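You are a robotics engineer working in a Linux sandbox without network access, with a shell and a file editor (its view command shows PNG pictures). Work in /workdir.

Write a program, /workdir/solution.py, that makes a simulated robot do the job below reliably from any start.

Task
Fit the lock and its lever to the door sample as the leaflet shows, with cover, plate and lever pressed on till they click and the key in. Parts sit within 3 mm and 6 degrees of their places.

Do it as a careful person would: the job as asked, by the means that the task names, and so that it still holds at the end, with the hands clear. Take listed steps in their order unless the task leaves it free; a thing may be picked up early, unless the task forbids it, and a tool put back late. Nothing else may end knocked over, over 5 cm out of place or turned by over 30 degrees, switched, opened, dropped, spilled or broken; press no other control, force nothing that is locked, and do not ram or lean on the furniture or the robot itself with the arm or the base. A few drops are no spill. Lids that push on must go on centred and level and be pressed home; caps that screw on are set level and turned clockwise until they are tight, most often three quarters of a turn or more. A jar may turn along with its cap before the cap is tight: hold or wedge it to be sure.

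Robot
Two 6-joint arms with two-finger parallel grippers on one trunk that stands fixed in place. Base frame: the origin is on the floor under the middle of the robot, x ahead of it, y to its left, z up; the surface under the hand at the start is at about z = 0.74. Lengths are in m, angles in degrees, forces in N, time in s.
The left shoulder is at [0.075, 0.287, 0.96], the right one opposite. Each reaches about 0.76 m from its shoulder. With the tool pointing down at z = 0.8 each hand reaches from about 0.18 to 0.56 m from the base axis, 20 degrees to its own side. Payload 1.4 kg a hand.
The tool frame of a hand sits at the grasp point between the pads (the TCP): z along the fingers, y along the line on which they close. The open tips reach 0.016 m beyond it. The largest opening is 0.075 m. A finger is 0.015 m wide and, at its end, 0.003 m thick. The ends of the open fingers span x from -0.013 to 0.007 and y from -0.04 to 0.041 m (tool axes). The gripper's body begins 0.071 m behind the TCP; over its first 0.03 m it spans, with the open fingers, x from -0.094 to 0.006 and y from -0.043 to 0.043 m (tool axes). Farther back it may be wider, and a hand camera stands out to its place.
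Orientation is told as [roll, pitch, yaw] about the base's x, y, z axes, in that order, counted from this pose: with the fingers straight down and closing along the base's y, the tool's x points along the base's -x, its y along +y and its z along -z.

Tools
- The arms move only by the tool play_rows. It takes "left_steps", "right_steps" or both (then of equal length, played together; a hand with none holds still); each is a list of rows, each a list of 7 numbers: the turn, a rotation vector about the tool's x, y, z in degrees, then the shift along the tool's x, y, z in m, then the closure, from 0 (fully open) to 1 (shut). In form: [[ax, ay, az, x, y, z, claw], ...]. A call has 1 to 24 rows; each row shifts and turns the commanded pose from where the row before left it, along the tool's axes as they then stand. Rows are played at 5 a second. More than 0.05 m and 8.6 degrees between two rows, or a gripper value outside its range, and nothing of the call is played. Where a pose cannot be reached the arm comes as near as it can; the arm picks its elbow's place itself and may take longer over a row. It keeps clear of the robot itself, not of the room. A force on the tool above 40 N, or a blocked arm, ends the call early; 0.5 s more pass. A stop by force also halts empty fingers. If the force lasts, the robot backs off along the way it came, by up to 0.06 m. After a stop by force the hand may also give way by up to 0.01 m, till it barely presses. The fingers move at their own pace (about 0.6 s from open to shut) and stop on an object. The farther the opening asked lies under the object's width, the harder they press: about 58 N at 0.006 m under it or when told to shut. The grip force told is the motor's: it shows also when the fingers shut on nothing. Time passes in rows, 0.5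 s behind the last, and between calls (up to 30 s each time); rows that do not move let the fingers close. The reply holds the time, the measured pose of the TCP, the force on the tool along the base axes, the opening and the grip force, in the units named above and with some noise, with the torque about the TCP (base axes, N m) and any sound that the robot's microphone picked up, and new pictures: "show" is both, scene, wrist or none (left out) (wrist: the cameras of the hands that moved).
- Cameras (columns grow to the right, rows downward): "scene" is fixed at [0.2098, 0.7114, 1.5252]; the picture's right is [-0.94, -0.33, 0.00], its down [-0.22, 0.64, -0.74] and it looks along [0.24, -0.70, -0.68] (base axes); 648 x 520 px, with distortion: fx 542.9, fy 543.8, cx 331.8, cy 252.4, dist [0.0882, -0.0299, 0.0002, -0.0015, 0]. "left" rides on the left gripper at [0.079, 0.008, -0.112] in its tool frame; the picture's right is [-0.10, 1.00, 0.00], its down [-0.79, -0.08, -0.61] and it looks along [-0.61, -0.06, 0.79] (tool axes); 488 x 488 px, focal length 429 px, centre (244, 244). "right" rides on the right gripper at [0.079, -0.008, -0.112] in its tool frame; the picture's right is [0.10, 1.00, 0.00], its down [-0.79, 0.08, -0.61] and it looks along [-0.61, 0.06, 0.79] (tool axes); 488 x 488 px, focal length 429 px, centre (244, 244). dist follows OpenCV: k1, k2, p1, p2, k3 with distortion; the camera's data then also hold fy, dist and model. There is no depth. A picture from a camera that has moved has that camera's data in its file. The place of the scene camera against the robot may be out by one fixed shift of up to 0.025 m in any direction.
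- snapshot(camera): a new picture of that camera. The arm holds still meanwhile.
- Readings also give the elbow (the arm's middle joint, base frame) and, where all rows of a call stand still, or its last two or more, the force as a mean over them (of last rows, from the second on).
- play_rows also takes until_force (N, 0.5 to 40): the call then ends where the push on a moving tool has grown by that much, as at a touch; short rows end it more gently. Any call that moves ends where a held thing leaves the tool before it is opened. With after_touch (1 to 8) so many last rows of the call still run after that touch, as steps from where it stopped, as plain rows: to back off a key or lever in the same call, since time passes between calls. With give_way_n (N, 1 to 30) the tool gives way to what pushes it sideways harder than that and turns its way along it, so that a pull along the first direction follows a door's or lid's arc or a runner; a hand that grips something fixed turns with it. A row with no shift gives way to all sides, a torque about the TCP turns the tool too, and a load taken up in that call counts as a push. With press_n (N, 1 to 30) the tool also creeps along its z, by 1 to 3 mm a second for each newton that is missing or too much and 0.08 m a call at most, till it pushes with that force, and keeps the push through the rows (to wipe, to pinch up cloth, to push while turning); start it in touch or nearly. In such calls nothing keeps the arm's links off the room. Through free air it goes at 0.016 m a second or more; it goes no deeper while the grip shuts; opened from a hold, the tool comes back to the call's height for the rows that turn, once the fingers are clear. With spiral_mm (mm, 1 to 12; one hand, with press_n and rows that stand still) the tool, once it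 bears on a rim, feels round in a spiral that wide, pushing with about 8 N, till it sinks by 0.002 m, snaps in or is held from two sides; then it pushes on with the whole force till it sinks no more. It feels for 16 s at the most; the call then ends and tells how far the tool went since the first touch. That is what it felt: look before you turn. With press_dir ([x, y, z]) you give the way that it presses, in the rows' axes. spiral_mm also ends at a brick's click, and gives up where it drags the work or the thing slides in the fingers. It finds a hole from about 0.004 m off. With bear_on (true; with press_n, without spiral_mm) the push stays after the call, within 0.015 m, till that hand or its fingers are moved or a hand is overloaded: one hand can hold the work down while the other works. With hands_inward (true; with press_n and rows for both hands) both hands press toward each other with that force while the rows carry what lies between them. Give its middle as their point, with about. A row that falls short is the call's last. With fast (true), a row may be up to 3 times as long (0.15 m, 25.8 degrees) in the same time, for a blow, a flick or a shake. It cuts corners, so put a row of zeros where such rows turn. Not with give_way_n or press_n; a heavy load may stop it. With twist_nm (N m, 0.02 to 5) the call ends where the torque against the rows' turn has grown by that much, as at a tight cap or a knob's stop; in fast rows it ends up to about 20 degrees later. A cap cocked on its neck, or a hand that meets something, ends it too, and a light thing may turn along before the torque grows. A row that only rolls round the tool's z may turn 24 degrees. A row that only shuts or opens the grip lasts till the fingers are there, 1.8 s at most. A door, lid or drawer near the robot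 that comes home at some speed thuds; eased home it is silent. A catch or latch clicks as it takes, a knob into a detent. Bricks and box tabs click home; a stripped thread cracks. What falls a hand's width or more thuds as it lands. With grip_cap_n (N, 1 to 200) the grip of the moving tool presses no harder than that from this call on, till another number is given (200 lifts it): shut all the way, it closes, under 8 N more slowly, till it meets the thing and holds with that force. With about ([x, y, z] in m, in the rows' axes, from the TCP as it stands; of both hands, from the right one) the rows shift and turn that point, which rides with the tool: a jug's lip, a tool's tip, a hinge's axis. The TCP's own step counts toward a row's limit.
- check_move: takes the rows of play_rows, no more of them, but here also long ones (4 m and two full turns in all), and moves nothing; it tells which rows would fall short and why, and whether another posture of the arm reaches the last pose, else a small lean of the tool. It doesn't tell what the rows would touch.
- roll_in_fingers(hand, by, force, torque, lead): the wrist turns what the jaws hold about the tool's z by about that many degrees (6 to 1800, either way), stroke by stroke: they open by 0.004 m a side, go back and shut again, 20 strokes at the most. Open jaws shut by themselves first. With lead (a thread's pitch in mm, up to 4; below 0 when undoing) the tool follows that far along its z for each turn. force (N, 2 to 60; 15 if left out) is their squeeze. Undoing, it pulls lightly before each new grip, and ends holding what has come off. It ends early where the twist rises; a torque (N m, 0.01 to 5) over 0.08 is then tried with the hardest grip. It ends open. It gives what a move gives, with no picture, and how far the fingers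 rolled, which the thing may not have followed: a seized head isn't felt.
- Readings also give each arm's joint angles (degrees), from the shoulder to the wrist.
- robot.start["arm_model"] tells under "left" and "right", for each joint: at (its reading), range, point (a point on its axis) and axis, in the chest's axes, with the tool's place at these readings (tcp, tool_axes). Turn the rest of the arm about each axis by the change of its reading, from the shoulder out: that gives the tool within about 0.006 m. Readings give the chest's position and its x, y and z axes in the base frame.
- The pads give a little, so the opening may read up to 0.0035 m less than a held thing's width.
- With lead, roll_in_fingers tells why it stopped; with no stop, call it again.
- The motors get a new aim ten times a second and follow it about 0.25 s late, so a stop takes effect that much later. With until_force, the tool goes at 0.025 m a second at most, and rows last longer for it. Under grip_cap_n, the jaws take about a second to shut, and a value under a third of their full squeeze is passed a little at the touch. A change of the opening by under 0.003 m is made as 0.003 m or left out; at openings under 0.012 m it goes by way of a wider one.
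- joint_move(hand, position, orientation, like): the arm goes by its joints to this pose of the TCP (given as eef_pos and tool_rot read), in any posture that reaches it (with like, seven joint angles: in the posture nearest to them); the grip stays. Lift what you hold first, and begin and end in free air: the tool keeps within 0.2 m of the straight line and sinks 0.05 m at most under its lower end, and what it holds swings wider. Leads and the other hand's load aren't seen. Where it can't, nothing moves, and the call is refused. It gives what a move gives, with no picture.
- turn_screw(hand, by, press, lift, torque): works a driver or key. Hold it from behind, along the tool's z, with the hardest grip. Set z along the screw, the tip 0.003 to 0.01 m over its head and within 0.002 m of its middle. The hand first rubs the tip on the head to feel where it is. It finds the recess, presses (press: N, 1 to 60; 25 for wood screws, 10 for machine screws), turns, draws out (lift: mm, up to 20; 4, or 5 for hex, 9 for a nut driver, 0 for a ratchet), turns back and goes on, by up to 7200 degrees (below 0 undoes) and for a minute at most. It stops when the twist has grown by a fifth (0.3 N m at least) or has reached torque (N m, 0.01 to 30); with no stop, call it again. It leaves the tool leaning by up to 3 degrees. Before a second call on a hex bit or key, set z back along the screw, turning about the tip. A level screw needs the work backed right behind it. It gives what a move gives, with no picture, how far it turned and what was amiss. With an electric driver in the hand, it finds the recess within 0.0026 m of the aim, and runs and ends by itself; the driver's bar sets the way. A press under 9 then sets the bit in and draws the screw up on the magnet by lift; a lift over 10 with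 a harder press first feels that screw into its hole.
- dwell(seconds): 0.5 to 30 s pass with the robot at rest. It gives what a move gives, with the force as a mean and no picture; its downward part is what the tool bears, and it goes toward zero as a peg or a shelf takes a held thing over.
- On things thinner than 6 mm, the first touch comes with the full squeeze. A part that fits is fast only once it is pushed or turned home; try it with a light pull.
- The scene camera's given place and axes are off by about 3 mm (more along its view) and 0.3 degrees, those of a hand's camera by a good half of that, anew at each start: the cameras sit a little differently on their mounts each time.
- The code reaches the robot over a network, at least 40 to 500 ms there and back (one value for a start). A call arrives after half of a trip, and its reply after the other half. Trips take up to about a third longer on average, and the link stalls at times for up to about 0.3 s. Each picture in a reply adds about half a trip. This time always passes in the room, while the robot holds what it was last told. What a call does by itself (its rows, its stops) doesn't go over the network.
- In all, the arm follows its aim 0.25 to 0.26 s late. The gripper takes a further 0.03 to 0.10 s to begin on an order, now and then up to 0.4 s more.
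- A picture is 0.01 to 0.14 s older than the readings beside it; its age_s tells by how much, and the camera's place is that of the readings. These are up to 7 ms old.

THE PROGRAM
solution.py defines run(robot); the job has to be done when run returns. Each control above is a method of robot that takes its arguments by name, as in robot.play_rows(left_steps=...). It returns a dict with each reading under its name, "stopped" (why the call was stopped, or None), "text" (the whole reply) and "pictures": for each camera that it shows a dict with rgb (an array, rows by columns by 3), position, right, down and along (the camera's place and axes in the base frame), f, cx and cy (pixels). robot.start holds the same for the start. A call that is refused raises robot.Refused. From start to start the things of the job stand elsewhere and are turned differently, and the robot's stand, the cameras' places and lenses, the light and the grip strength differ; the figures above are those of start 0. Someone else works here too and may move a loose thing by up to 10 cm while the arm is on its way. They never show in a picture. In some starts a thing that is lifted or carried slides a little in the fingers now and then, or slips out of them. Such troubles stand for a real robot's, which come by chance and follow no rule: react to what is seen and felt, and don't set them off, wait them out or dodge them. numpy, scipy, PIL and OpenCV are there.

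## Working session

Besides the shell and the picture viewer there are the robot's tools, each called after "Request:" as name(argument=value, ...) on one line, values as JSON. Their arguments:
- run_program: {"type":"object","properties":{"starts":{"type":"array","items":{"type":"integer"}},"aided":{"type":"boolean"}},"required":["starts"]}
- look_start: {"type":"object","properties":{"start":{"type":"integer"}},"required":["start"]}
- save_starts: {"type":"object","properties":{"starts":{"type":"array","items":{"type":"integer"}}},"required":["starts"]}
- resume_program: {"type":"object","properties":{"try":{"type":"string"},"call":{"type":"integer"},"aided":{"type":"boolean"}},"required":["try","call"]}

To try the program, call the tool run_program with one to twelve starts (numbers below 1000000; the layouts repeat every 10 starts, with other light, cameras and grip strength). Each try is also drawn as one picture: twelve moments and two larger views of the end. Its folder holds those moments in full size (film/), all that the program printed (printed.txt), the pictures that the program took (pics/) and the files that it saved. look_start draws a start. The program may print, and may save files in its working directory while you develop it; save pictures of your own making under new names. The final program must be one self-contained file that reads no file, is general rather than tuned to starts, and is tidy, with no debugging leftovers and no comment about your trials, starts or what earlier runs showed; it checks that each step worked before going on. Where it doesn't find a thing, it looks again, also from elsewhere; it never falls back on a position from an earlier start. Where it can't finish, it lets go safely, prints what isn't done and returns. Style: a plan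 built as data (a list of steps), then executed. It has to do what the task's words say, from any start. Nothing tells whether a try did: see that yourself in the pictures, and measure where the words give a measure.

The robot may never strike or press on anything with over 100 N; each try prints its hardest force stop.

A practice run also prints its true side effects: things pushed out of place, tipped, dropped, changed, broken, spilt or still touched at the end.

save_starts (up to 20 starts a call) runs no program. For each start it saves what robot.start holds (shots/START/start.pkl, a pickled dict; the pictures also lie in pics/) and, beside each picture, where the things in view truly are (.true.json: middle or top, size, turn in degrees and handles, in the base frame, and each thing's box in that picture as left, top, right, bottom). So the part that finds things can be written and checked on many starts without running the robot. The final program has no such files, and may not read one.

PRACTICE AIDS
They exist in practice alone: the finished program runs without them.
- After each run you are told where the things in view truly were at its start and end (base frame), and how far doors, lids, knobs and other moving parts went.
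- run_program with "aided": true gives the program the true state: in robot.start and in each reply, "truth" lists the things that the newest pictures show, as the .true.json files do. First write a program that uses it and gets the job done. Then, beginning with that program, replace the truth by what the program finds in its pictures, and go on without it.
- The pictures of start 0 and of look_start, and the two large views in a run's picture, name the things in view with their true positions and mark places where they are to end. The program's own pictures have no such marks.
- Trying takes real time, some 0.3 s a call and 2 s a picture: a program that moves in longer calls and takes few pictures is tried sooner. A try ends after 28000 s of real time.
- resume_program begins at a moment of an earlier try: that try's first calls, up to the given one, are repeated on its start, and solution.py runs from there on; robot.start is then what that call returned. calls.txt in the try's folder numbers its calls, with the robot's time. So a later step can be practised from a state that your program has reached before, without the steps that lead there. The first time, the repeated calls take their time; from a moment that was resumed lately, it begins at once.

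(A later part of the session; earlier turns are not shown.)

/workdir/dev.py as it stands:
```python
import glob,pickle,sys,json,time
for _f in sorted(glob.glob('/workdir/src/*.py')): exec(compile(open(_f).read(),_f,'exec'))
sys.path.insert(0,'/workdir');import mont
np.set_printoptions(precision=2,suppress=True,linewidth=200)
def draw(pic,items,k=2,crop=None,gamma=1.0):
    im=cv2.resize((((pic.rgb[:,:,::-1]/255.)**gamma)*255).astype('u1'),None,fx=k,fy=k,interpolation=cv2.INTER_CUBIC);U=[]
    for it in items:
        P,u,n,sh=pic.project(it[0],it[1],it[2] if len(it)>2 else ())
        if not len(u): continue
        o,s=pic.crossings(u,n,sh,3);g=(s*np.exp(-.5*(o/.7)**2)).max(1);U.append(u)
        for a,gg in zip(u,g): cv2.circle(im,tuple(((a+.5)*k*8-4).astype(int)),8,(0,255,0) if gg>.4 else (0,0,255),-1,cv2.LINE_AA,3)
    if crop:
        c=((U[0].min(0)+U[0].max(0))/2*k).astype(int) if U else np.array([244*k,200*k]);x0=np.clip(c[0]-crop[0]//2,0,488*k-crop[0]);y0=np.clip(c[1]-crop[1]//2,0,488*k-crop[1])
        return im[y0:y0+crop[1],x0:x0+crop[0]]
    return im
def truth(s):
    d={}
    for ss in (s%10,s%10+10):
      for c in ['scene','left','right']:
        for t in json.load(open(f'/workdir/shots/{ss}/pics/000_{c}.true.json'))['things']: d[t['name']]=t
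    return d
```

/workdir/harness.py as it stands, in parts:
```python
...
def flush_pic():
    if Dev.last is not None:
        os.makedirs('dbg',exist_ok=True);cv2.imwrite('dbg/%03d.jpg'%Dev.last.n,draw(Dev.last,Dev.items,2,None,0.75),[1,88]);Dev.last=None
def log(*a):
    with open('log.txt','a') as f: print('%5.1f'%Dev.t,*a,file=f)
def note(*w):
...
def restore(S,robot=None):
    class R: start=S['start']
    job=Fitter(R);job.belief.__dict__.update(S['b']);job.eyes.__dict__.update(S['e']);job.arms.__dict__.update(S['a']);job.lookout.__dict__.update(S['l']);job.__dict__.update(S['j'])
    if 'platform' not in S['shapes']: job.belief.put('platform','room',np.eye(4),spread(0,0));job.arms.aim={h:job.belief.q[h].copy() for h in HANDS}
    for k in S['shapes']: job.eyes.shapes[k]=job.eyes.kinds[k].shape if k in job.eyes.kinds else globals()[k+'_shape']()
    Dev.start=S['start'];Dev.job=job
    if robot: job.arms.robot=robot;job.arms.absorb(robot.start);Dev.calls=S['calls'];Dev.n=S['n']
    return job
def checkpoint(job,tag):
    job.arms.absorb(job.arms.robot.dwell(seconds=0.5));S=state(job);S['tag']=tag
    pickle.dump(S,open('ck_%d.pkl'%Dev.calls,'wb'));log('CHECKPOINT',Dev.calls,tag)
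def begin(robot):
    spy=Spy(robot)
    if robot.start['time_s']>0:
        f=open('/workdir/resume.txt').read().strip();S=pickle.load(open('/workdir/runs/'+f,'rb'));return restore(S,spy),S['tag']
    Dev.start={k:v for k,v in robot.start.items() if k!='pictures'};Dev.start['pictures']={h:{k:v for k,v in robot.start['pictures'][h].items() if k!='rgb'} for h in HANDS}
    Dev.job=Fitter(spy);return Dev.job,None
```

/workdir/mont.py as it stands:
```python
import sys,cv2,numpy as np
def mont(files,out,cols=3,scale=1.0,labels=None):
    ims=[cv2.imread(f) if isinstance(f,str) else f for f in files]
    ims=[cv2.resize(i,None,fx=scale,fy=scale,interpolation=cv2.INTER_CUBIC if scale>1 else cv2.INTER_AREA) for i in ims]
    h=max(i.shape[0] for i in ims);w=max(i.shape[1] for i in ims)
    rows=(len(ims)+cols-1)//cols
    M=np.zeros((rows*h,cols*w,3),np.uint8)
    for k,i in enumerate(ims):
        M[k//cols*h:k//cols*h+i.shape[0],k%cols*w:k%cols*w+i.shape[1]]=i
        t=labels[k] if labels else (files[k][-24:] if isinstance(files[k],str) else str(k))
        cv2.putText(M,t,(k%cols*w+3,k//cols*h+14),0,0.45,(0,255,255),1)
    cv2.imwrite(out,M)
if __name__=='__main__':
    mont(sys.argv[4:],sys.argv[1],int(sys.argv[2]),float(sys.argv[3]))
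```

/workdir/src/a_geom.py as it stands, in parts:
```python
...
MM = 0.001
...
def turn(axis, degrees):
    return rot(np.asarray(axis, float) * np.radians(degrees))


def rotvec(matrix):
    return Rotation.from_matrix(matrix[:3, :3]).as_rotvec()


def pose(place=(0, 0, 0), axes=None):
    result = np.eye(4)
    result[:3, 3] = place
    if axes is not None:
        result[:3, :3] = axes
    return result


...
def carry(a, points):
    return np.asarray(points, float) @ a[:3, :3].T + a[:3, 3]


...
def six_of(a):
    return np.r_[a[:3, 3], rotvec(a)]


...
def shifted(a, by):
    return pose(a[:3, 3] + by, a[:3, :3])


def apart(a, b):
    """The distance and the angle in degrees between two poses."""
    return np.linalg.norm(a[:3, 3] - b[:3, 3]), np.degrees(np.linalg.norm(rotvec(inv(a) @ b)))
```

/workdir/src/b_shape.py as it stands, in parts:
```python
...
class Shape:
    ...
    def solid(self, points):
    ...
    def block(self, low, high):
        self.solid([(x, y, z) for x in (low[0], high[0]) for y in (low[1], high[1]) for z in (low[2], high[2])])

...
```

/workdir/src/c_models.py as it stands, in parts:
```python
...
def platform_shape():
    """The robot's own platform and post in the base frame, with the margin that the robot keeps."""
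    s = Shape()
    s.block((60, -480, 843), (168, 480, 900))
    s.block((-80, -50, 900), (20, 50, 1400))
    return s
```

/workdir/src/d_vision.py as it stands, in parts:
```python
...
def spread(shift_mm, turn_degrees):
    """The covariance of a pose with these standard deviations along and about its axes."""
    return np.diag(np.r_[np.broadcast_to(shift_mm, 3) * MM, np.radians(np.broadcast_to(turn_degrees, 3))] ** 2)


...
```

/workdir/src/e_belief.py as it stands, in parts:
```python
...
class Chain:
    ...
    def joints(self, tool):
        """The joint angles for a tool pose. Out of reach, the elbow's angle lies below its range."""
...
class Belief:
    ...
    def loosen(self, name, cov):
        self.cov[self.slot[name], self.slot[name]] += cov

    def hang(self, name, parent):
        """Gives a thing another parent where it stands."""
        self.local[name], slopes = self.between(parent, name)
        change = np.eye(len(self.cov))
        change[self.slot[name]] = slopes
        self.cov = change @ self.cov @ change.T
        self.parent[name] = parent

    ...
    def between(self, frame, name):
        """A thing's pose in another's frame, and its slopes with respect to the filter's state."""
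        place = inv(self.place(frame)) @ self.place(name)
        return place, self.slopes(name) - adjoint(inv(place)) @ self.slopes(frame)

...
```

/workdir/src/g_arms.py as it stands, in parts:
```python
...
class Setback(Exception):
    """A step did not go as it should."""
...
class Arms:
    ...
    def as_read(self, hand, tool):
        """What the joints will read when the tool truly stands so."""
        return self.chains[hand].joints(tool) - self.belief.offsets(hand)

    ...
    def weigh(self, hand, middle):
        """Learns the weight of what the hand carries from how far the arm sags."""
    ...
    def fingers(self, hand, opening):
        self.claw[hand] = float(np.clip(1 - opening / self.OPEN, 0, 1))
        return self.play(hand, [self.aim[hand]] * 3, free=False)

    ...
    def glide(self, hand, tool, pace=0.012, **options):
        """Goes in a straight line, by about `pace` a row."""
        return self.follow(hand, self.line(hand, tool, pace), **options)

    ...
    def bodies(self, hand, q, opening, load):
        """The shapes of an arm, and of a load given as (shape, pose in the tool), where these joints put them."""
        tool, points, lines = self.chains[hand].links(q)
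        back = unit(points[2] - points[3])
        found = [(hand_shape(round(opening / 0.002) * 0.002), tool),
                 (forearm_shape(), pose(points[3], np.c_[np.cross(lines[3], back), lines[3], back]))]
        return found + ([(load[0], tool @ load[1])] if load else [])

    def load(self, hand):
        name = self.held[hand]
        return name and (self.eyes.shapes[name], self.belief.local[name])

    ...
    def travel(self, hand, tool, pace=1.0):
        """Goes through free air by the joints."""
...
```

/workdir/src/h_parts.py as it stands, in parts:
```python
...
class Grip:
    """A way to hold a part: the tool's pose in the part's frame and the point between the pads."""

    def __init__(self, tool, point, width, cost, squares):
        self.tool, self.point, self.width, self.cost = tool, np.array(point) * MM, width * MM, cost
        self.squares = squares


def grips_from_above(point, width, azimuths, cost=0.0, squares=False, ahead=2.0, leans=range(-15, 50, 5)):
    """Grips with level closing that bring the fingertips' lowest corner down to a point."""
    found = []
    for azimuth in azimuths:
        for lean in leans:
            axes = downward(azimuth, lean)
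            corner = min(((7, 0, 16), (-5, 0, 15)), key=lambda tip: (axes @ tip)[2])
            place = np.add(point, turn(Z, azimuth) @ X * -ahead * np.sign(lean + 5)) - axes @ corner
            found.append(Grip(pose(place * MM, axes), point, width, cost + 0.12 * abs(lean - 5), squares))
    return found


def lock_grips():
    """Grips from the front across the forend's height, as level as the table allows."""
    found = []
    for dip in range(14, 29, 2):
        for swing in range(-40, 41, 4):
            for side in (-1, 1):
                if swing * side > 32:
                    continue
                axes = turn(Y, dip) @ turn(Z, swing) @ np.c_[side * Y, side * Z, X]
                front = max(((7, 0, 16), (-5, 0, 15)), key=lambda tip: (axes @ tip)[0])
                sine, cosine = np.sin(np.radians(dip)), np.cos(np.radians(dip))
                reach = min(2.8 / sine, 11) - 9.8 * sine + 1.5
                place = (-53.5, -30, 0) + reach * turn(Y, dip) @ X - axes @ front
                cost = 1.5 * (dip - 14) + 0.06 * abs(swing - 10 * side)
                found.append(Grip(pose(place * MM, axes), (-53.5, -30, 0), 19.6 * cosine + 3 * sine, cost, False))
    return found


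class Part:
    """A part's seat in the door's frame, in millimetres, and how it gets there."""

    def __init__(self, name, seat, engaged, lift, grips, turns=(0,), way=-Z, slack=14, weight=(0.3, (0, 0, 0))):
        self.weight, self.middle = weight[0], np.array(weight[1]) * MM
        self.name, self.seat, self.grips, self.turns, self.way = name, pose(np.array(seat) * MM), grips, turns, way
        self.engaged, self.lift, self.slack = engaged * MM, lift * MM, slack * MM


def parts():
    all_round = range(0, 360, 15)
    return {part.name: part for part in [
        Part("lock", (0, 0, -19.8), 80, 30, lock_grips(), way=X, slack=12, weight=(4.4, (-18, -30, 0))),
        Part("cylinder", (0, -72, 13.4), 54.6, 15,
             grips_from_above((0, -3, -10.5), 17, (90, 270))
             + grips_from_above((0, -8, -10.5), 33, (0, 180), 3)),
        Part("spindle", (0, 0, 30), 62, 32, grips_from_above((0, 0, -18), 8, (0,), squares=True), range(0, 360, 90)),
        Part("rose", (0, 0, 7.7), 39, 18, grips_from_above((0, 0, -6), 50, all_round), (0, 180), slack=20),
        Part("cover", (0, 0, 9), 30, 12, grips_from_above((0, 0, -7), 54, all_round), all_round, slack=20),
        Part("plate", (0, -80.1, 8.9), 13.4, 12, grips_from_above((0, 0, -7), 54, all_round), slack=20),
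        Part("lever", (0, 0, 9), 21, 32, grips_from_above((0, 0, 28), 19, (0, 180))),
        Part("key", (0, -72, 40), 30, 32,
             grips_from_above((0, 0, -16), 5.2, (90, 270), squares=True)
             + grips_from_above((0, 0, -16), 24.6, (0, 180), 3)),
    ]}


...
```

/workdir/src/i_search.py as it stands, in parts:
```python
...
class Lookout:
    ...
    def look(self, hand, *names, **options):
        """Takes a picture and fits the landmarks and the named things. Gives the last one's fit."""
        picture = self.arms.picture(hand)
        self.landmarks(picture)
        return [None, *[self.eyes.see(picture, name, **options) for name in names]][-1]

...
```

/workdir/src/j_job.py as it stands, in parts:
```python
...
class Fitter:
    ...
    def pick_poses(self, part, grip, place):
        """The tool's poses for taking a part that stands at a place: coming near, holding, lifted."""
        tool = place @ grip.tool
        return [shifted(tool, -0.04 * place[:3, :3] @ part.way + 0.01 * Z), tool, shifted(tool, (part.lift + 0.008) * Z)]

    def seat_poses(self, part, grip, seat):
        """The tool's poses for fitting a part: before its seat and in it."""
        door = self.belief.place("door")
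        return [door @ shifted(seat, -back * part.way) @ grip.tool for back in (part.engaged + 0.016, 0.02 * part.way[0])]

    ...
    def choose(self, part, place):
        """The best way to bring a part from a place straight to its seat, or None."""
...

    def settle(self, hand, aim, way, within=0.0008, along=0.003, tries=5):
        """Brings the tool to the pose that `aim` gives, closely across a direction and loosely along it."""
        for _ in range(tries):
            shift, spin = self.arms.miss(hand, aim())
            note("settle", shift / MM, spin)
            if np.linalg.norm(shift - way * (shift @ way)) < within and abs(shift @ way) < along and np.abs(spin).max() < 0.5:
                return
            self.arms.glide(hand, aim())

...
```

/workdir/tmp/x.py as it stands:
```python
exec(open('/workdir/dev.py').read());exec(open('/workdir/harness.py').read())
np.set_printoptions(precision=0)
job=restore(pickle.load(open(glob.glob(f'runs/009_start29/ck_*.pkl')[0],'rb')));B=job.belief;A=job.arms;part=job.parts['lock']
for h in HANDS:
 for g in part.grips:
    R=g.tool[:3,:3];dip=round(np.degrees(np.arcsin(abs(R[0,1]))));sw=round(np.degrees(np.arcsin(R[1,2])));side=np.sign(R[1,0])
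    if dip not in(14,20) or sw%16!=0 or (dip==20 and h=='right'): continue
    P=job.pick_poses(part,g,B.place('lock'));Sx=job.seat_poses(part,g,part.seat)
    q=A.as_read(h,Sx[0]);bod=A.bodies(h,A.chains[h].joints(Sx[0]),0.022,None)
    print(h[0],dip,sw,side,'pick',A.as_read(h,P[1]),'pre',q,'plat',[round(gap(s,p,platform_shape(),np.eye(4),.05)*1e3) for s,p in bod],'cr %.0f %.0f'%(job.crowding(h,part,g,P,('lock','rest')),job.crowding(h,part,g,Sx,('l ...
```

```bash
cd /workdir && python - <<'E'
s=open('src/h_parts.py').read()
a=s.index('def lock_grips');b=s.index('class Part')
s=s[:a]+'''def lock_grips():
    """Grips from the front: one pad under the forend's lower edge, the other over its upper edge."""
    found = []
    for dip in range(16, 33, 2):
        along, _, up = turn(Y, dip).T
        lower, upper = np.array([-55, -30, -9.8]), np.array([-52, -30, 9.8])
        tip = lower + along * np.clip(2.8 / up[0] - (lower - upper) @ along, 4.8, 8)
        width = max((upper - lower) @ up, (7 - tip[2]) / up[2])
        for swing in range(-24, 25, 4):
            for side in (-1, 1):
                axes = turn(Y, dip) @ turn(Z, swing) @ np.c_[side * Y, side * Z, X]
                front = max(axes @ corner @ along for corner in ((7, 0, 16), (-5, 0, 15))) - 0.06 * abs(swing)
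                place = tip + up * width / 2 - axes[:, 2] * front / (axes[:, 2] @ along)
                cost = 1.2 * (dip - 16) + 0.1 * abs(swing)
                found.append(Grip(pose(place * MM, axes), (lower + upper) / 2, width, cost, along, (3, 2.5, 0.9)))
    return found


'''+s[b:]
s=s.replace('''    def __init__(self, tool, point, width, cost, squares):
        self.tool, self.point, self.width, self.cost = tool, np.array(point) * MM, width * MM, cost
        self.squares = squares
''','''    def __init__(self, tool, point, width, cost, way, tolerance, squares=False):
        self.tool, self.point, self.width, self.cost = tool, np.array(point) * MM, width * MM, cost
        self.way, self.tolerance, self.squares = way, np.array(tolerance) * MM, squares
''').replace("cost + 0.12 * abs(lean - 5), squares))","cost + 0.12 * abs(lean - 5), -Z, (1.3, 1.3, 1.2), squares))").replace("way=X, slack=12","way=X, slack=20")
open('src/h_parts.py','w').write(s)
s=open('src/j_job.py').read()
s=s.replace("shifted(tool, -0.04 * place[:3, :3] @ part.way + 0.01 * Z), tool,","shifted(tool, -0.04 * place[:3, :3] @ grip.way), tool,")
a=s.index('    def settle(')
s=s[:a]+'''    def settle(self, hand, aim, tolerance, tries=8):
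        """Corrects the tool's pose till it is within a tolerance along each of its axes."""
        for _ in range(tries):
            miss = six_of(inv(aim) @ self.belief.place(hand))
            note("settle", miss)
            if (np.abs(miss[:3]) < tolerance).all() and np.abs(miss[3:]).max() < np.radians(1.2):
                return True
            self.arms.glide(hand, aim, 0.006)
        return False

    def take(self, part, hand, grip):
        arms, belief, name = self.arms, self.belief, part.name

        def aim(back=0.0):
            return belief.place(name) @ shifted(grip.tool, -back * grip.way)
        arms.claw[hand] = max(0, 1 - (grip.width + part.slack) / arms.OPEN)
        arms.travel(hand, aim(0.04))
        if not self.lookout.look(hand, name):
            raise Setback("the %s is not where it was" % name)
        self.settle(hand, aim(0.02), 0.003)
        self.lookout.look(hand, name)
        arms.glide(hand, aim(0.005), 0.006)
        self.settle(hand, aim(), grip.tolerance)
        self.lookout.look(hand, name)
        self.settle(hand, aim(), grip.tolerance)
        belief.hang(name, hand)
        arms.held[hand] = name
        arms.idle_bias[hand] = arms.bias[hand]
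        reply = arms.fingers(hand, 0)
        note("closed", reply[hand + "_gripper_width"] / MM, grip.width / MM, reply[hand + "_gripper_force"])
        belief.loosen(name, spread(1.5, 2))
        self.lookout.look(hand, name)
        note("in hand", six_of(inv(grip.tool) @ belief.between(name, hand)[0]))
        middle = carry(belief.local[name], part.middle)
        arms.weight[hand] = part.weight, middle
        arms.glide(hand, shifted(belief.place(hand), (part.lift + 0.008) * Z), 0.006)
        note("weight", arms.weigh(hand, middle))
        belief.loosen(name, spread(1, 4))
        self.lookout.look(hand, name)
        note("in hand", six_of(inv(grip.tool) @ belief.between(name, hand)[0]))
'''
open('src/j_job.py','w').write(s)
s=open('harness.py').read()
s=s.replace('''        f=open('/workdir/resume.txt').read().strip();S=''','''        me=os.getcwd().split('_start')[-1];f=[l for l in open('/workdir/resume.txt').read().split() if '_start'+me+'/' in l][-1];S=''')
open('harness.py','w').write(s)
E
cat > solution.py <<'E'
exec(open('/workdir/dev.py').read());exec(open('/workdir/harness.py').read())
def run(robot):
  job,tag=begin(robot);A=job.arms;B=job.belief
  try:
    part=job.parts['lock'];c=job.choose(part,B.place('lock'));h=c.hand;log(h,c.cost,c.grip.tool[:3,2]*10)
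    job.take(part,c.hand,c.grip)
    seat=job.parts['lock'].seat;s=1;corner=np.array([24.7,-30+s*82.3,0])*MM
    def tool(d,inset,dz,yaw,pitch=0):
        return B.place('door')@seat@pose(corner+np.array([d-76.6,-s*inset,dz])*MM,turn(Z,-s*yaw)@turn(Y,-pitch))@pose(-corner)@inv(B.local['lock'])
    def show(tag):
        L=inv(seat)@B.between('door','lock')[0];c=(carry(L,corner)-corner)/MM
        log(tag,'d %.1f inset %.1f dz %.1f'%(c[0]+76.6,-s*c[1],c[2]),np.degrees(rotvec(L)),B.q[h],six_of(inv(c0.tool)@inv(B.local['lock'])))
    c0=c.grip
    A.travel(h,tool(-14,3,30,3));show('trav');B.loosen('lock',spread(1,2));job.lookout.look(h,'lock');show('look')
    A.glide(h,tool(-10,3,0,3));show('glide');job.lookout.look(h,'lock');show('look')
    A.glide(h,tool(-6,3,0,3));show('glide');job.lookout.look(h,'lock');show('look')
    job.hand=h;checkpoint(job,'before')
  finally: flush_pic()
E
ls runs/009_start2*/ck_* | sed 's#runs/##' > resume.txt; cat resume.txt | tr '\n' ' '; python tmp/x.py > /dev/null
```

```text
009_start20/ck_40.pkl 009_start21/ck_41.pkl 009_start22/ck_25.pkl 009_start23/ck_26.pkl 009_start24/ck_23.pkl 009_start25/ck_24.pkl 009_start26/ck_23.pkl 009_start27/ck_23.pkl 009_start28/ck_17.pkl 009_start29/ck_17.pkl 
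```

Request:
resume_program(try="009_start27", call=23)

```text
start 27: the program crashed; ended at 96 s after 0 calls; force stops 0; side effects: none; picture: runs/016_start27/film.png
truly, at the start (base frame, m): mortise lock middle [0.597, 0.229, 0.771], turned -115.0 degrees; lock cylinder middle [0.348, -0.343, 0.774], turned -41.0 degrees; square spindle middle [0.46, -0.303, 0.791], turned -93.0 degrees; handle rose middle [0.529, -0.321, 0.769], turned -93.0 degrees; door key middle [0.453, -0.438, 0.772], turned -93.0 degrees; rose cover middle [0.411, -0.081, 0.745], turned 86.0 degrees; keyhole plate middle [0.449, 0.173, 0.744], turned -23.0 degrees; door lever middle [0.57, -0.443, 0.798], turned -93.0 degrees; fittings holder middle [0.496, -0.38, 0.768], turned -93.0 degrees; lock rest middle [0.605, 0.226, 0.752], turned -115.0 degrees; drain grate middle [0.431, 0.435, 0.76], turned -90.0 degrees
truly, at the end (base frame, m): mortise lock middle [0.597, 0.229, 0.771], turned -115.0 degrees; lock cylinder middle [0.348, -0.343, 0.774], turned -41.0 degrees; square spindle middle [0.46, -0.303, 0.791], turned -93.0 degrees; handle rose middle [0.529, -0.321, 0.769], turned -93.0 degrees; door key middle [0.453, -0.438, 0.772], turned -93.0 degrees; rose cover middle [0.411, -0.081, 0.745], turned 86.0 degrees; keyhole plate middle [0.449, 0.173, 0.744], turned -23.0 degrees; door lever middle [0.57, -0.443, 0.798], turned -93.0 degrees; drain grate middle [0.431, 0.435, 0.76], turned -90.0 degrees; grate rest middle [0.431, 0.435, 0.749], turned -90.0 degrees; fittings holder middle [0.496, -0.38, 0.768], turned -93.0 degrees; drain frame middle [0.435, 0.565, 0.76], turned -90.0 degrees; dip tube middle [0.535, 0.432, 0.761], turned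 -90.0 degrees; trap cup middle [0.542, 0.515, 0.772], turned -90.0 degrees
Traceback (most recent call last):
  File "solution.py", line 5, in run
    part=job.parts['lock'];c=job.choose(part,B.place('lock'));h=c.hand;log(h,c.cost,c.grip.tool[:3,2]*10)
                                                                ^^^^^^
AttributeError: 'NoneType' object has no attribute 'hand'
```

```bash
cd /workdir && cat runs/016_start27/log.txt; tail -5 runs/016_start27/printed.txt; python mont.py tmp/a.png 3 0.55 $(ls runs/016_start27/dbg/*.jpg | sed -n '3,8p')
```

```text
  File "solution.py", line 5, in run
    part=job.parts['lock'];c=job.choose(part,B.place('lock'));h=c.hand;log(h,c.cost,c.grip.tool[:3,2]*10)
                                                                ^^^^^^
AttributeError: 'NoneType' object has no attribute 'hand'cat: runs/016_start27/log.txt: No such file or directory
ls: cannot access 'runs/016_start27/dbg/*.jpg': No such file or directory
Traceback (most recent call last):
  File "/workdir/mont.py", line 14, in <module>
    mont(sys.argv[4:],sys.argv[1],int(sys.argv[2]),float(sys.argv[3]))
    ~~~~^^^^^^^^^^^^^^^^^^^^^^^^^^^^^^^^^^^^^^^^^^^^^^^^^^^^^^^^^^^^^^
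  File "/workdir/mont.py", line 5, in mont
    h=max(i.shape[0] for i in ims);w=max(i.shape[1] for i in ims)
ValueError: max() iterable argument is empty
```

View /workdir/tmp/a.png

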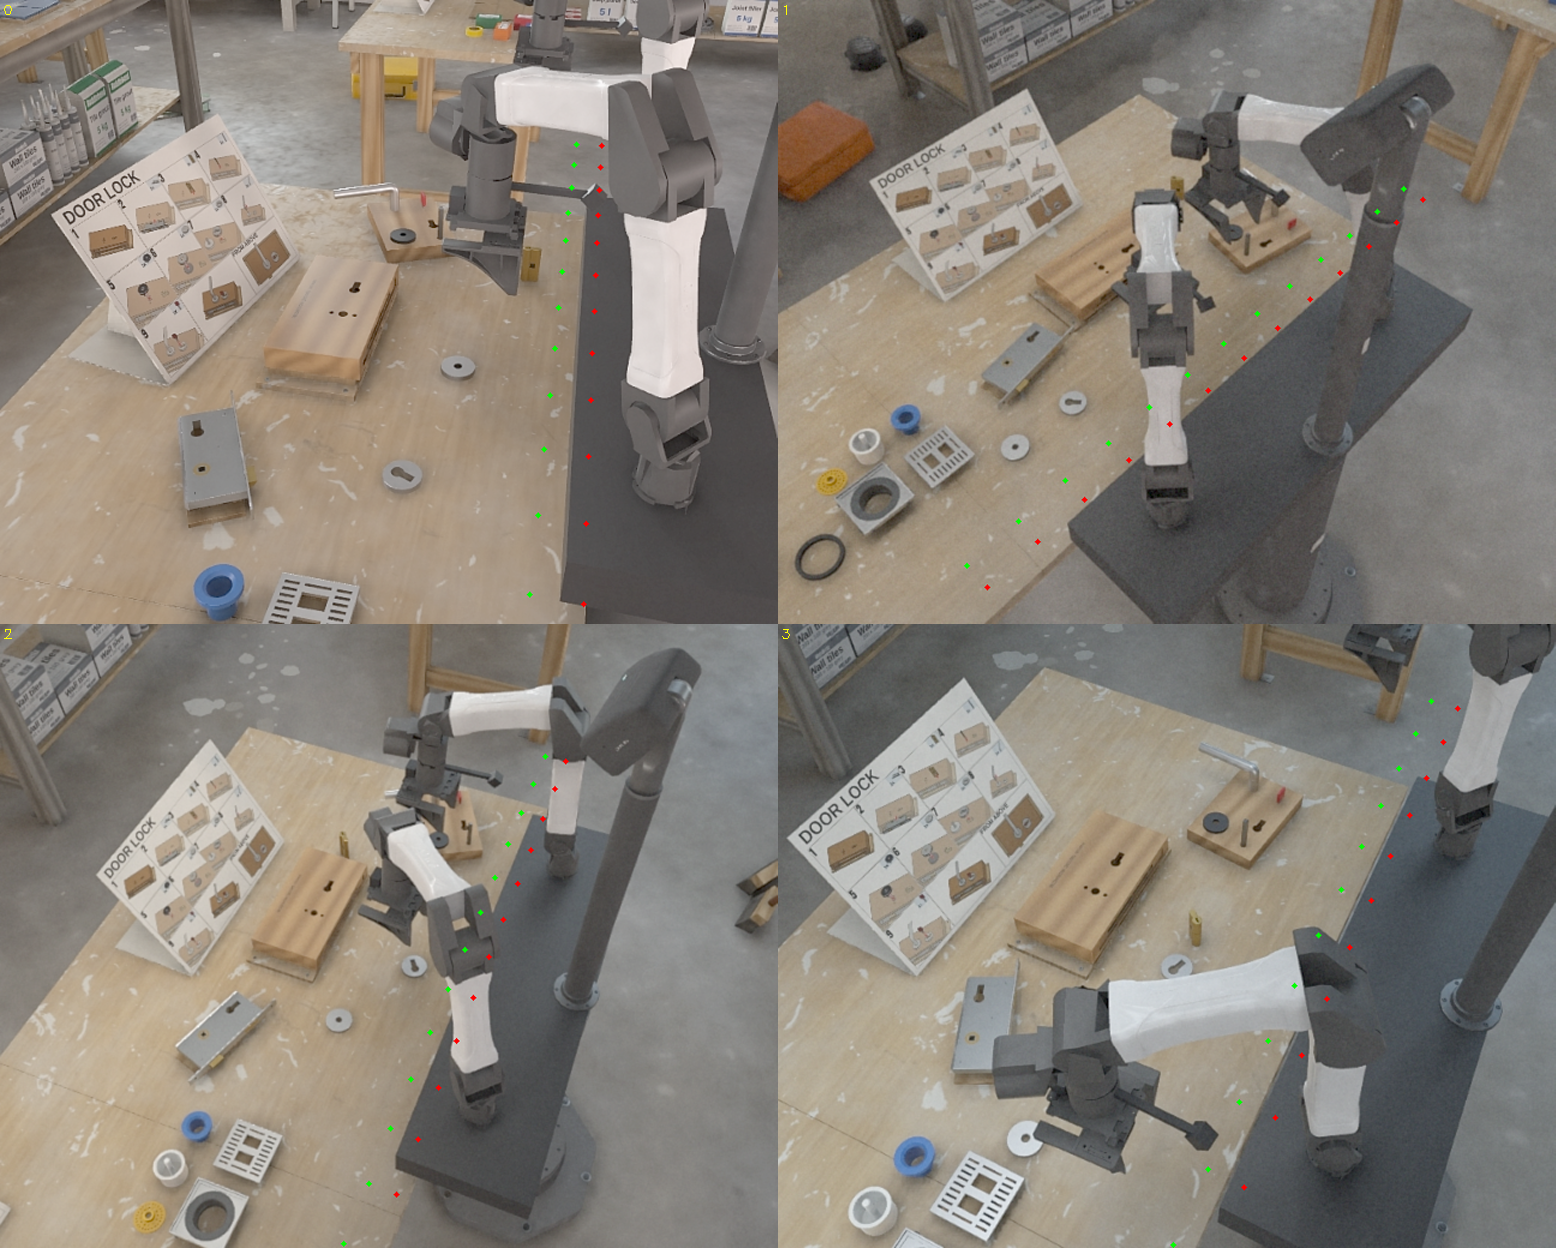

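```bash
cd /workdir && cat > tmp/x.py <<'E'
exec(open('/workdir/dev.py').read());exec(open('/workdir/harness.py').read())
np.set_printoptions(precision=0)
job=restore(pickle.load(open(glob.glob(f'runs/009_start27/ck_*.pkl')[0],'rb')));B=job.belief;A=job.arms;part=job.parts['lock'];h='left'
def why(poses,g,wo):
    out={}
    for T in poses:
        for k,(s,p) in enumerate(A.bodies(h,A.chains[h].joints(T),g.width+part.slack,None)):
            for n in job.eyes.shapes:
                if n in wo: continue
                d=gap(s,p,job.eyes.shapes[n],B.place(n),.02)
                if d<.008: out[n+str(k)]=round(min(d*1e3,out.get(n+str(k),99)))
            d=carry(p,s.cloud[s.cloud[:,2]<-.012])[:,2].min()-B.place('table')[2,3]
            if d<.008: out['table']=round(d*1e3)
    return out
for g in part.grips:
    R=g.tool[:3,:3];dip=round(np.degrees(np.arcsin(abs(R[0,1]))));sw=round(np.degrees(np.arcsin(R[1,2])));side=np.sign(R[1,0])
    if dip not in(20,26,32) or sw not in (-24,0,8,16) or (side<0 and sw>=0) or (side>0 and sw<0): continue
    P=job.pick_poses(part,g,B.place('lock'));Sx=job.seat_poses(part,g,part.seat)
    print(dip,sw,side,g.tool[:3,3]*1e3,'%.1f'%(g.width*1e3),'pick',A.as_read(h,P[1]),'pre',A.as_read(h,Sx[0]),why(P,g,('lock','rest')),why(Sx,g,('lock',)))
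E
python tmp/x.py
```

```text
20 -24 -1.0 [-61. -24.   3.] 19.6 pick [-14.  61. 103. -41.  31.  66.] pre [ 59.  54. 132. -78. 121. 111.] {'table': -2} {'platform1': -8, 'door0': 3}
20 0 1.0 [-62. -30.   3.] 19.6 pick [  5.  55. 134. -81.  71. -97.] pre [ 72.  60.  90. -14. 153. -42.] {'plate0': 4} {'platform0': 3, 'platform1': -13, 'door0': 3}
20 8 1.0 [-61. -32.   3.] 19.6 pick [  9.  56. 134. -83.  83. -95.] pre [ 72.  67.  73.  12. 158. -28.] {'plate0': 0, 'table': 6} {'platform0': 7, 'platform1': 2, 'door0': 3}
20 16 1.0 [-61. -34.   3.] 19.6 pick [ 14.  57. 132. -83.  95. -93.] pre [ 72.  81.  43.  50. 160.  -9.] {'plate0': -3, 'table': 3} {'door0': 3}
26 -24 -1.0 [-59. -24.   4.] 21.0 pick [-13.  59. 101. -28.  34.  62.] pre [ 58.  49. 132. -67. 118. 116.] {'table': 2} {'platform1': 1, 'door0': -1}
26 0 1.0 [-60. -30.   5.] 21.0 pick [  5.  49. 133. -68.  72. -98.] pre [ 71.  58.  87.  -3. 148. -37.] {} {'platform0': 5, 'platform1': 4, 'door0': 1}
26 8 1.0 [-60. -32.   4.] 21.0 pick [ 10.  50. 133. -71.  84. -96.] pre [ 71.  66.  70.  21. 152. -25.] {'plate0': 5} {'door0': 0}
26 16 1.0 [-59. -34.   4.] 21.0 pick [ 14.  52. 132. -72.  96. -94.] pre [ 71.  80.  41.  53. 155. -10.] {'plate0': 0} {'door0': 0}
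32 -24 -1.0 [-57. -24.   5.] 22.8 pick [-12.  57.  97. -15.  37.  59.] pre [ 57.  45. 131. -57. 115. 120.] {'table': 6} {'door0': -1}
32 0 1.0 [-58. -30.   6.] 22.8 pick [   6.   44.  131.  -56.   74. -100.] pre [ 70.  57.  85.   6. 142. -34.] {} {'door0': -1}
32 8 1.0 [-58. -32.   5.] 22.8 pick [ 10.  46. 131. -59.  85. -97.] pre [ 70.  65.  67.  28. 146. -24.] {} {'door0': -1}
32 16 1.0 [-57. -34.   5.] 22.8 pick [ 14.  48. 130. -60.  97. -95.] pre [ 70.  80.  37.  57. 149. -12.] {'plate0': 5} {'platform1': -16}
```

```bash
cd /workdir && sed -i 's/for back in (part.engaged + 0.016, 0.02 \* part.way\[0\])\]/for back in (part.engaged + 0.012, 0.03 * part.way[0])]/' src/j_job.py && cat > tmp/x.py <<'E'
exec(open('/workdir/dev.py').read());exec(open('/workdir/harness.py').read())
for s in range(20,30):
    job=restore(pickle.load(open(glob.glob(f'runs/009_start{s}/ck_*.pkl')[0],'rb')));B=job.belief
    if s<26: job.eyes.shapes.pop('cover')
    if s==28: job.eyes.shapes.pop('cylinder')
    t=time.time();c=job.choose(job.parts['lock'],B.place('lock'));R=c.grip.tool
    print(s,c.hand,'%.1f'%c.cost,round(np.degrees(np.arcsin(abs(R[0,1])))),round(np.degrees(np.arcsin(R[1,2]))),np.sign(R[1,0]),job.arms.as_read(c.hand,job.seat_poses(job.parts['lock'],c.grip,c.goal)[0]).round(),'%.1f'%(time.time()-t))
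E
python tmp/x.py
```

```text
20 left 25.6 24 8 1.0 [ 67.  58.  91.   3. 151. -35.] 0.4
21 left 20.6 22 8 1.0 [ 68.  58.  92.  -0. 155. -38.] 0.4
22 left 27.5 24 12 1.0 [ 70.  72.  58.  33. 154. -22.] 0.3
23 left 24.3 24 8 1.0 [ 69.  58.  90.   3. 152. -36.] 0.5
24 left 21.9 20 12 1.0 [ 63.  63.  84.  -3. 153. -39.] 0.3
25 left 22.0 22 12 1.0 [ 68.  61.  85.  12. 155. -27.] 0.5
26 left 24.3 24 8 1.0 [ 68.  58.  92.   2. 152. -31.] 0.4
27 left 28.9 26 0 1.0 [ 71.  59.  87.  -3. 148. -38.] 0.4
28 left 14.5 18 0 1.0 [ 60.  56. 113. -46. 148. -64.] 0.2
29 left 21.0 20 12 1.0 [ 68.  62.  85.   8. 158. -32.] 0.4
```

Request:
resume_program(try="009_start27", call=23)

```text
start 27: the program crashed; ended at 124 s after 15 calls; force stops 0; side effects: none; picture: runs/017_start27/film.png
truly, at the start (base frame, m): mortise lock middle [0.597, 0.229, 0.771], turned -115.0 degrees; lock cylinder middle [0.348, -0.343, 0.774], turned -41.0 degrees; square spindle middle [0.46, -0.303, 0.791], turned -93.0 degrees; handle rose middle [0.529, -0.321, 0.769], turned -93.0 degrees; door key middle [0.453, -0.438, 0.772], turned -93.0 degrees; rose cover middle [0.411, -0.081, 0.745], turned 86.0 degrees; keyhole plate middle [0.449, 0.173, 0.744], turned -23.0 degrees; door lever middle [0.57, -0.443, 0.798], turned -93.0 degrees; fittings holder middle [0.496, -0.38, 0.768], turned -93.0 degrees; lock rest middle [0.605, 0.226, 0.752], turned -115.0 degrees; drain grate middle [0.431, 0.435, 0.76], turned -90.0 degrees
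truly, at the end (base frame, m): mortise lock middle [0.713, 0.087, 0.749], turned -82.0 degrees; lock cylinder middle [0.348, -0.343, 0.774], turned -41.0 degrees; square spindle middle [0.46, -0.303, 0.791], turned -93.0 degrees; handle rose middle [0.529, -0.321, 0.769], turned -93.0 degrees; door key middle [0.453, -0.438, 0.772], turned -93.0 degrees; keyhole plate middle [0.449, 0.173, 0.744], turned -23.0 degrees; door lever middle [0.57, -0.443, 0.798], turned -93.0 degrees; lock rest middle [0.591, 0.238, 0.752], turned -125.0 degrees; fittings holder middle [0.496, -0.38, 0.768], turned -93.0 degrees; door lock leaflet middle [0.793, -0.221, 0.873], turned -100.0 degrees; drain grate middle [0.431, 0.435, 0.76], turned -90.0 degrees
Traceback (most recent call last):
  File "solution.py", line 14, in run
    A.travel(h,tool(-14,3,30,3));show('trav');B.loosen('lock',spread(1,2));job.lookout.look(h,'lock');show('look')
    ~~~~~~~~^^^^^^^^^^^^^^^^^^^^
  File "/workdir/src/g_arms.py", line 210, in travel
    raise Setback("the %s hand was stopped on its way: %s" % (hand, reply["stopped"]))
<run_path>.Setback: the left hand was stopped on its way: stopped in row 16 (left hand): the held thing left the tool; the commanded pose is now the measured one
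```

```bash
cd /workdir && cat runs/017_start27/log.txt; python mont.py tmp/a.png 3 0.5 $(ls runs/017_start27/dbg/*.jpg | sed -n '3,8p')
```

```text
  0.0 left 28.882937378967892 [ 8.99  0.   -4.38]
106.2   pic 10 l lock 0.55/267/0.60 s7 [-2.3 -2.8 -0.2  0.2  0.2  0. ]
106.2 settle [ -0.3   0.5 -21.   -0.1   0.2  -0.2]
108.4 settle [-2.8 -1.2 -1.8 -0.  -0.3 -0.2]
108.4   pic 11 l lock 0.55/233/0.66 s6 [-0.4 -0.2 -0.6  0.2  0.4  0.2]
110.4 settle [-2.2 -0.9 -6.7  0.1 -0.   0. ]
111.7 settle [-1.2  0.7 -2.2  0.  -0.   0.1]
112.8 settle [-1.2  0.6 -1.6  0.  -0.   0.1]
113.8 settle [-1.1 -1.7 -0.5 -0.1 -0.2 -0.1]
113.8   pic 12 l lock 0.50/202/0.49 s3 [-1.1  0.2 -0.6  0.1  0.2  0. ]
113.8 settle [-2.  -1.5 -0.6 -0.1 -0.3 -0.1]
115.9 closed 19.3 21.03282902509931 50.7
115.9   pic 13 l lock 0.51/170/0.63 s18 [ 0.4 -0.3 -5.3 -0.3  4.8 -0.3]
115.9 in hand [-1.9 -1.9 -1.2 -4.9  0.   0.1]
118.9 weight 4.331826749081982
118.9   pic 14 l lock 0.48/169/0.74 s0 [ 0.7 -0.2 -0.2 -0.2 -0.1 -0.5]
118.9 in hand [-2.3 -1.9 -1.5 -4.8  0.6  0.1]
124.1 CALL 38 play_rows {} F [-0.2, 0.5, 0.8] heard: thud | stopped in row 16 (left hand): the held thing left the tool; the commanded pose is now the measured one
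```

```bash
cd /workdir && ls runs/017_start27/film; python - <<'E'
import mont,glob,cv2
f=sorted(glob.glob('runs/017_start27/film/*'))[-3:];d=sorted(glob.glob('runs/017_start27/dbg/*'))[-3:]
mont.mont([cv2.resize(cv2.imread(x),(560,560)) for x in d]+[cv2.imread(x) for x in f],'tmp/a.png',3,1)
E
```

```text
00_95s.png
01_95s.png
02_102s.png
03_102s.png
04_108s.png
05_108s.png
06_116s.png
07_116s.png
08_124s.png
09_124s.png
10_124s.png
11_124s.png
```

View /workdir/tmp/a.png

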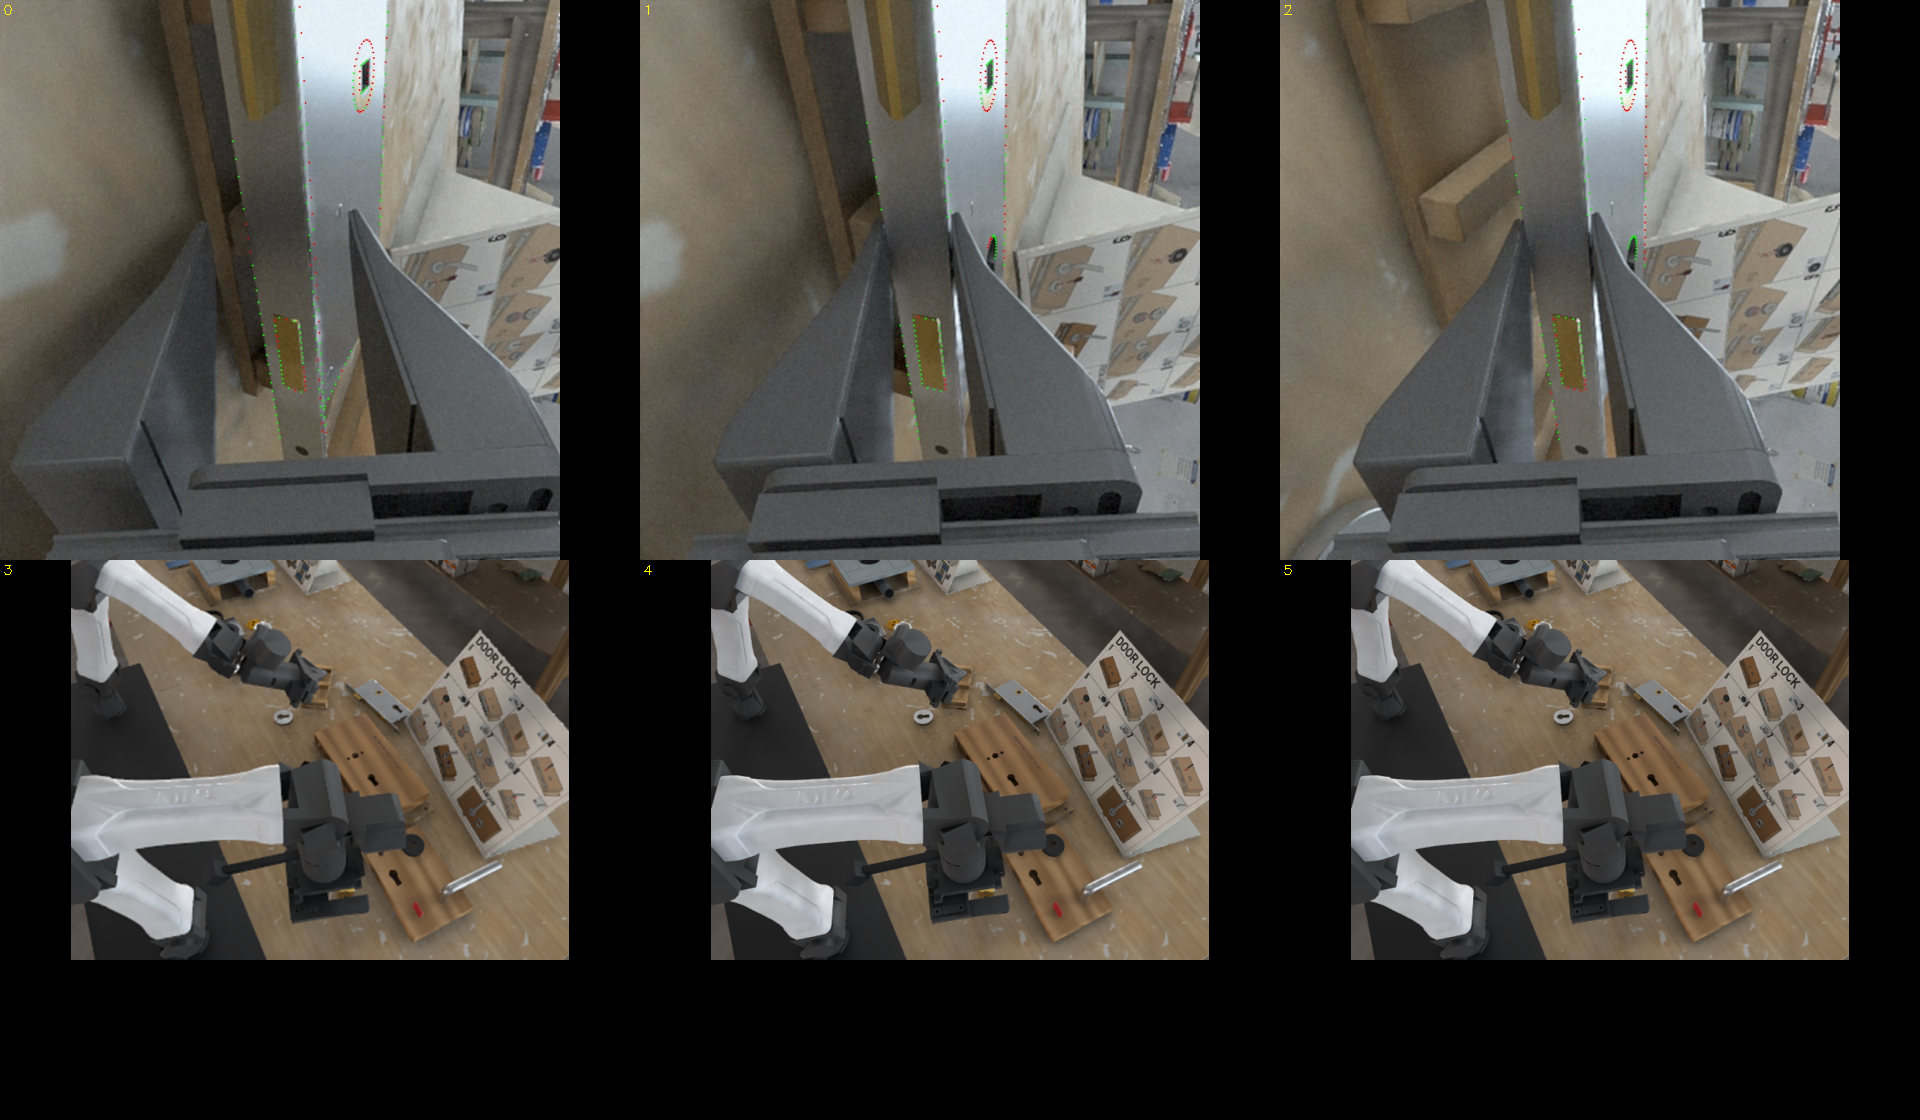

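```bash
cd /workdir
python - <<'E'
s=open('src/h_parts.py').read()
a=s.index('def lock_grips');b=s.index('class Part')
s=s[:a]+'''def lock_grips():
    """Grips from the front: one pad under the forend, the other over it with its tip on the case."""
    found = []
    for dip in range(14, 23, 2):
        along, _, up = turn(Y, dip).T
        for y in (-30, -17, -4):
            lower, upper = np.array([-55, y, -9.8]), np.array([-52, y, 9.8])
            tip = lower + along * (13.5 + (upper - lower) @ along)
            width = max((upper - lower) @ up, (7 - tip[2]) / up[2] - 0.5)
            for swing in range(-16, 25, 4):
                for side in (-1, 1):
                    axes = turn(Y, dip) @ turn(Z, swing) @ np.c_[side * Y, side * Z, X]
                    place = tip + up * width / 2 - axes @ (1, 0, 15.5)
                    cost = 0.35 * (dip - 14) ** 2 + 0.1 * abs(swing) + 0.15 * (y + 30)
                    found.append(Grip(pose(place * MM, axes), (lower + upper) / 2, width, cost, along, (3, 2.5, 1.0)))
    return found


'''+s[b:]
s=s.replace("weight=(0.3, (0, 0, 0))):","weight=(0.3, (0, 0, 0)), entry=np.eye(4)):\n        self.entry = entry")
s=s.replace("weight=(4.4, (-18, -30, 0)))","weight=(4.4, (-18, -30, 0)),\n             entry=about((24.7, -30, 0), turn(Y, 3)))")
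open('src/h_parts.py','w').write(s)
s=open('src/a_geom.py').read()
s=s.replace('''def apart(''','''def about(point, axes):
    """The pose that turns round a point given in millimetres."""
    return pose((np.eye(3) - axes) @ point * MM, axes)


def apart(''')
open('src/a_geom.py','w').write(s)
s=open('src/j_job.py').read()
s=s.replace('''        return [door @ shifted(seat, -back * part.way) @ grip.tool for back in (part.engaged + 0.012, 0.03 * part.way[0])]''','''        return [door @ shifted(seat, -(part.engaged + 0.01) * part.way) @ part.entry @ grip.tool,
                door @ shifted(seat, -0.03 * part.way[0] * part.way) @ grip.tool]''')
open('src/j_job.py','w').write(s)
s=open('src/c_models.py').read()
s=s.replace("    s.block((60, -480, 843), (168, 480, 900))\n","    s.solid([(x, y, z) for y in (-480, 480) for x, z in ((60, 843), (166, 843), (166, 878), (152, 893), (60, 893))])\n")
open('src/c_models.py','w').write(s)
E
sed -i 's/np.sign(R\[1,0\]),/np.sign(R[1,0]),c.grip.point[1],/' tmp/x.py; python tmp/x.py
```

```text
20 left 46.0 20 -16 -1.0 -0.03 [ 53.  49. 137. -68. 122. 111.] 0.4
21 left 21.6 18 0 1.0 -0.03 [ 67.  55. 104. -24. 149. -52.] 0.5
22 left 35.0 20 12 1.0 -0.03 [ 70.  72.  58.  32. 155. -23.] 0.3
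23 left 26.0 18 4 1.0 -0.03 [ 69.  56.  98. -15. 152. -46.] 0.3
24 left 28.8 18 12 1.0 -0.03 [ 62.  63.  82.  -1. 152. -39.] 0.4
25 left 23.7 18 4 1.0 -0.03 [ 67.  56.  99. -15. 151. -43.] 0.6
26 left 30.8 20 -4 1.0 -0.03 [ 66.  52. 109. -29. 144. -48.] 0.3
27 left 35.5 20 0 1.0 -0.004 [ 69.  56.  97. -16. 149. -43.] 0.3
28 left 19.1 16 -4 1.0 -0.03 [ 59.  54. 116. -50. 142. -66.] 0.5
29 left 22.3 18 4 1.0 -0.03 [ 67.  57.  99. -15. 152. -46.] 0.5
```

```bash
cd /workdir && cat > tmp/why.py <<'E'
exec(open('/workdir/dev.py').read());exec(open('/workdir/harness.py').read())
np.set_printoptions(precision=0)
def why(job,h,part,poses,g,wo):
    out={};A=job.arms;B=job.belief
    for T in poses:
        for k,(s,p) in enumerate(A.bodies(h,A.chains[h].joints(T),g.width+part.slack,None)):
            for n in job.eyes.shapes:
                if n in wo: continue
                d=gap(s,p,job.eyes.shapes[n],B.place(n),.02)
                if d<.012: out[n+str(k)]=round(min(d*1e3,out.get(n+str(k),99)))
            d=carry(p,s.cloud[s.cloud[:,2]<-.012])[:,2].min()-B.place('table')[2,3]
            if d<.012: out['table']=round(d*1e3)
    return out
E
cat > tmp/x2.py <<'E'
exec(open('/workdir/tmp/why.py').read())
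for s in (20,22,24,26):
  job=restore(pickle.load(open(glob.glob(f'runs/009_start{s}/ck_*.pkl')[0],'rb')));B=job.belief;A=job.arms;part=job.parts['lock'];h='left'
  for g in part.grips:
    R=g.tool[:3,:3];dip=round(np.degrees(np.arcsin(abs(R[0,1]))));sw=round(np.degrees(np.arcsin(R[1,2])));side=np.sign(R[1,0])
    if dip not in(18,) or sw not in (-4,4,12) or side<0 or g.point[1]>-.02: continue
    P=job.pick_poses(part,g,B.place('lock'));Sx=job.seat_poses(part,g,part.seat)
    print(s,dip,sw,side,'pick',[round(A.as_read(h,p)[3]) for p in P],'pre',A.as_read(h,Sx[0]),why(job,h,part,P,g,('lock','rest')),why(job,h,part,Sx,g,('lock',)))
E
python tmp/x2.py
```

```text
20 18 -4 1.0 pick [-94, -87, -81] pre [ 66.  54. 109. -33. 144. -55.] {'table': 6} {'platform1': 3, 'door0': 7}
20 18 4 1.0 pick [-94, -86, -80] pre [ 67.  57.  98. -14. 150. -45.] {'table': 3} {'door0': 9}
20 18 12 1.0 pick [-91, -84, -78] pre [ 67.  62.  84.  11. 155. -32.] {'table': 1} {'door0': 8}
22 18 -4 1.0 pick [-97, -96, -88] pre [ 69.  58.  94. -22. 147. -51.] {'platform1': -28, 'table': 6} {'platform1': 11, 'door0': 7}
22 18 4 1.0 pick [-82, -84, -77] pre [ 70.  63.  81.  -0. 153. -40.] {'platform1': -17, 'table': 3} {'door0': 9}
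22 18 12 1.0 pick [-64, -70, -63] pre [ 70.  72.  59.  29. 157. -24.] {'platform1': 3, 'table': 1} {'door0': 8}
24 18 -4 1.0 pick [-91, -87, -81] pre [ 61.  55. 106. -38. 139. -58.] {'plate0': 2, 'table': 7} {'door0': 7}
24 18 4 1.0 pick [-82, -79, -73] pre [ 62.  58.  96. -22. 146. -50.] {'plate0': 2, 'table': 4} {'door0': 9}
24 18 12 1.0 pick [-71, -70, -64] pre [ 62.  63.  82.  -1. 152. -39.] {'plate0': 6, 'table': 1} {'door0': 8}
26 18 -4 1.0 pick [-85, -79, -73] pre [ 67.  54. 110. -34. 145. -50.] {'table': 6} {'platform1': 2, 'door0': 7}
26 18 4 1.0 pick [-88, -82, -76] pre [ 67.  57.  99. -15. 152. -41.] {'table': 4} {'door0': 9}
26 18 12 1.0 pick [-90, -83, -77] pre [ 67.  62.  85.   9. 157. -27.] {'table': 1} {'door0': 8}
```

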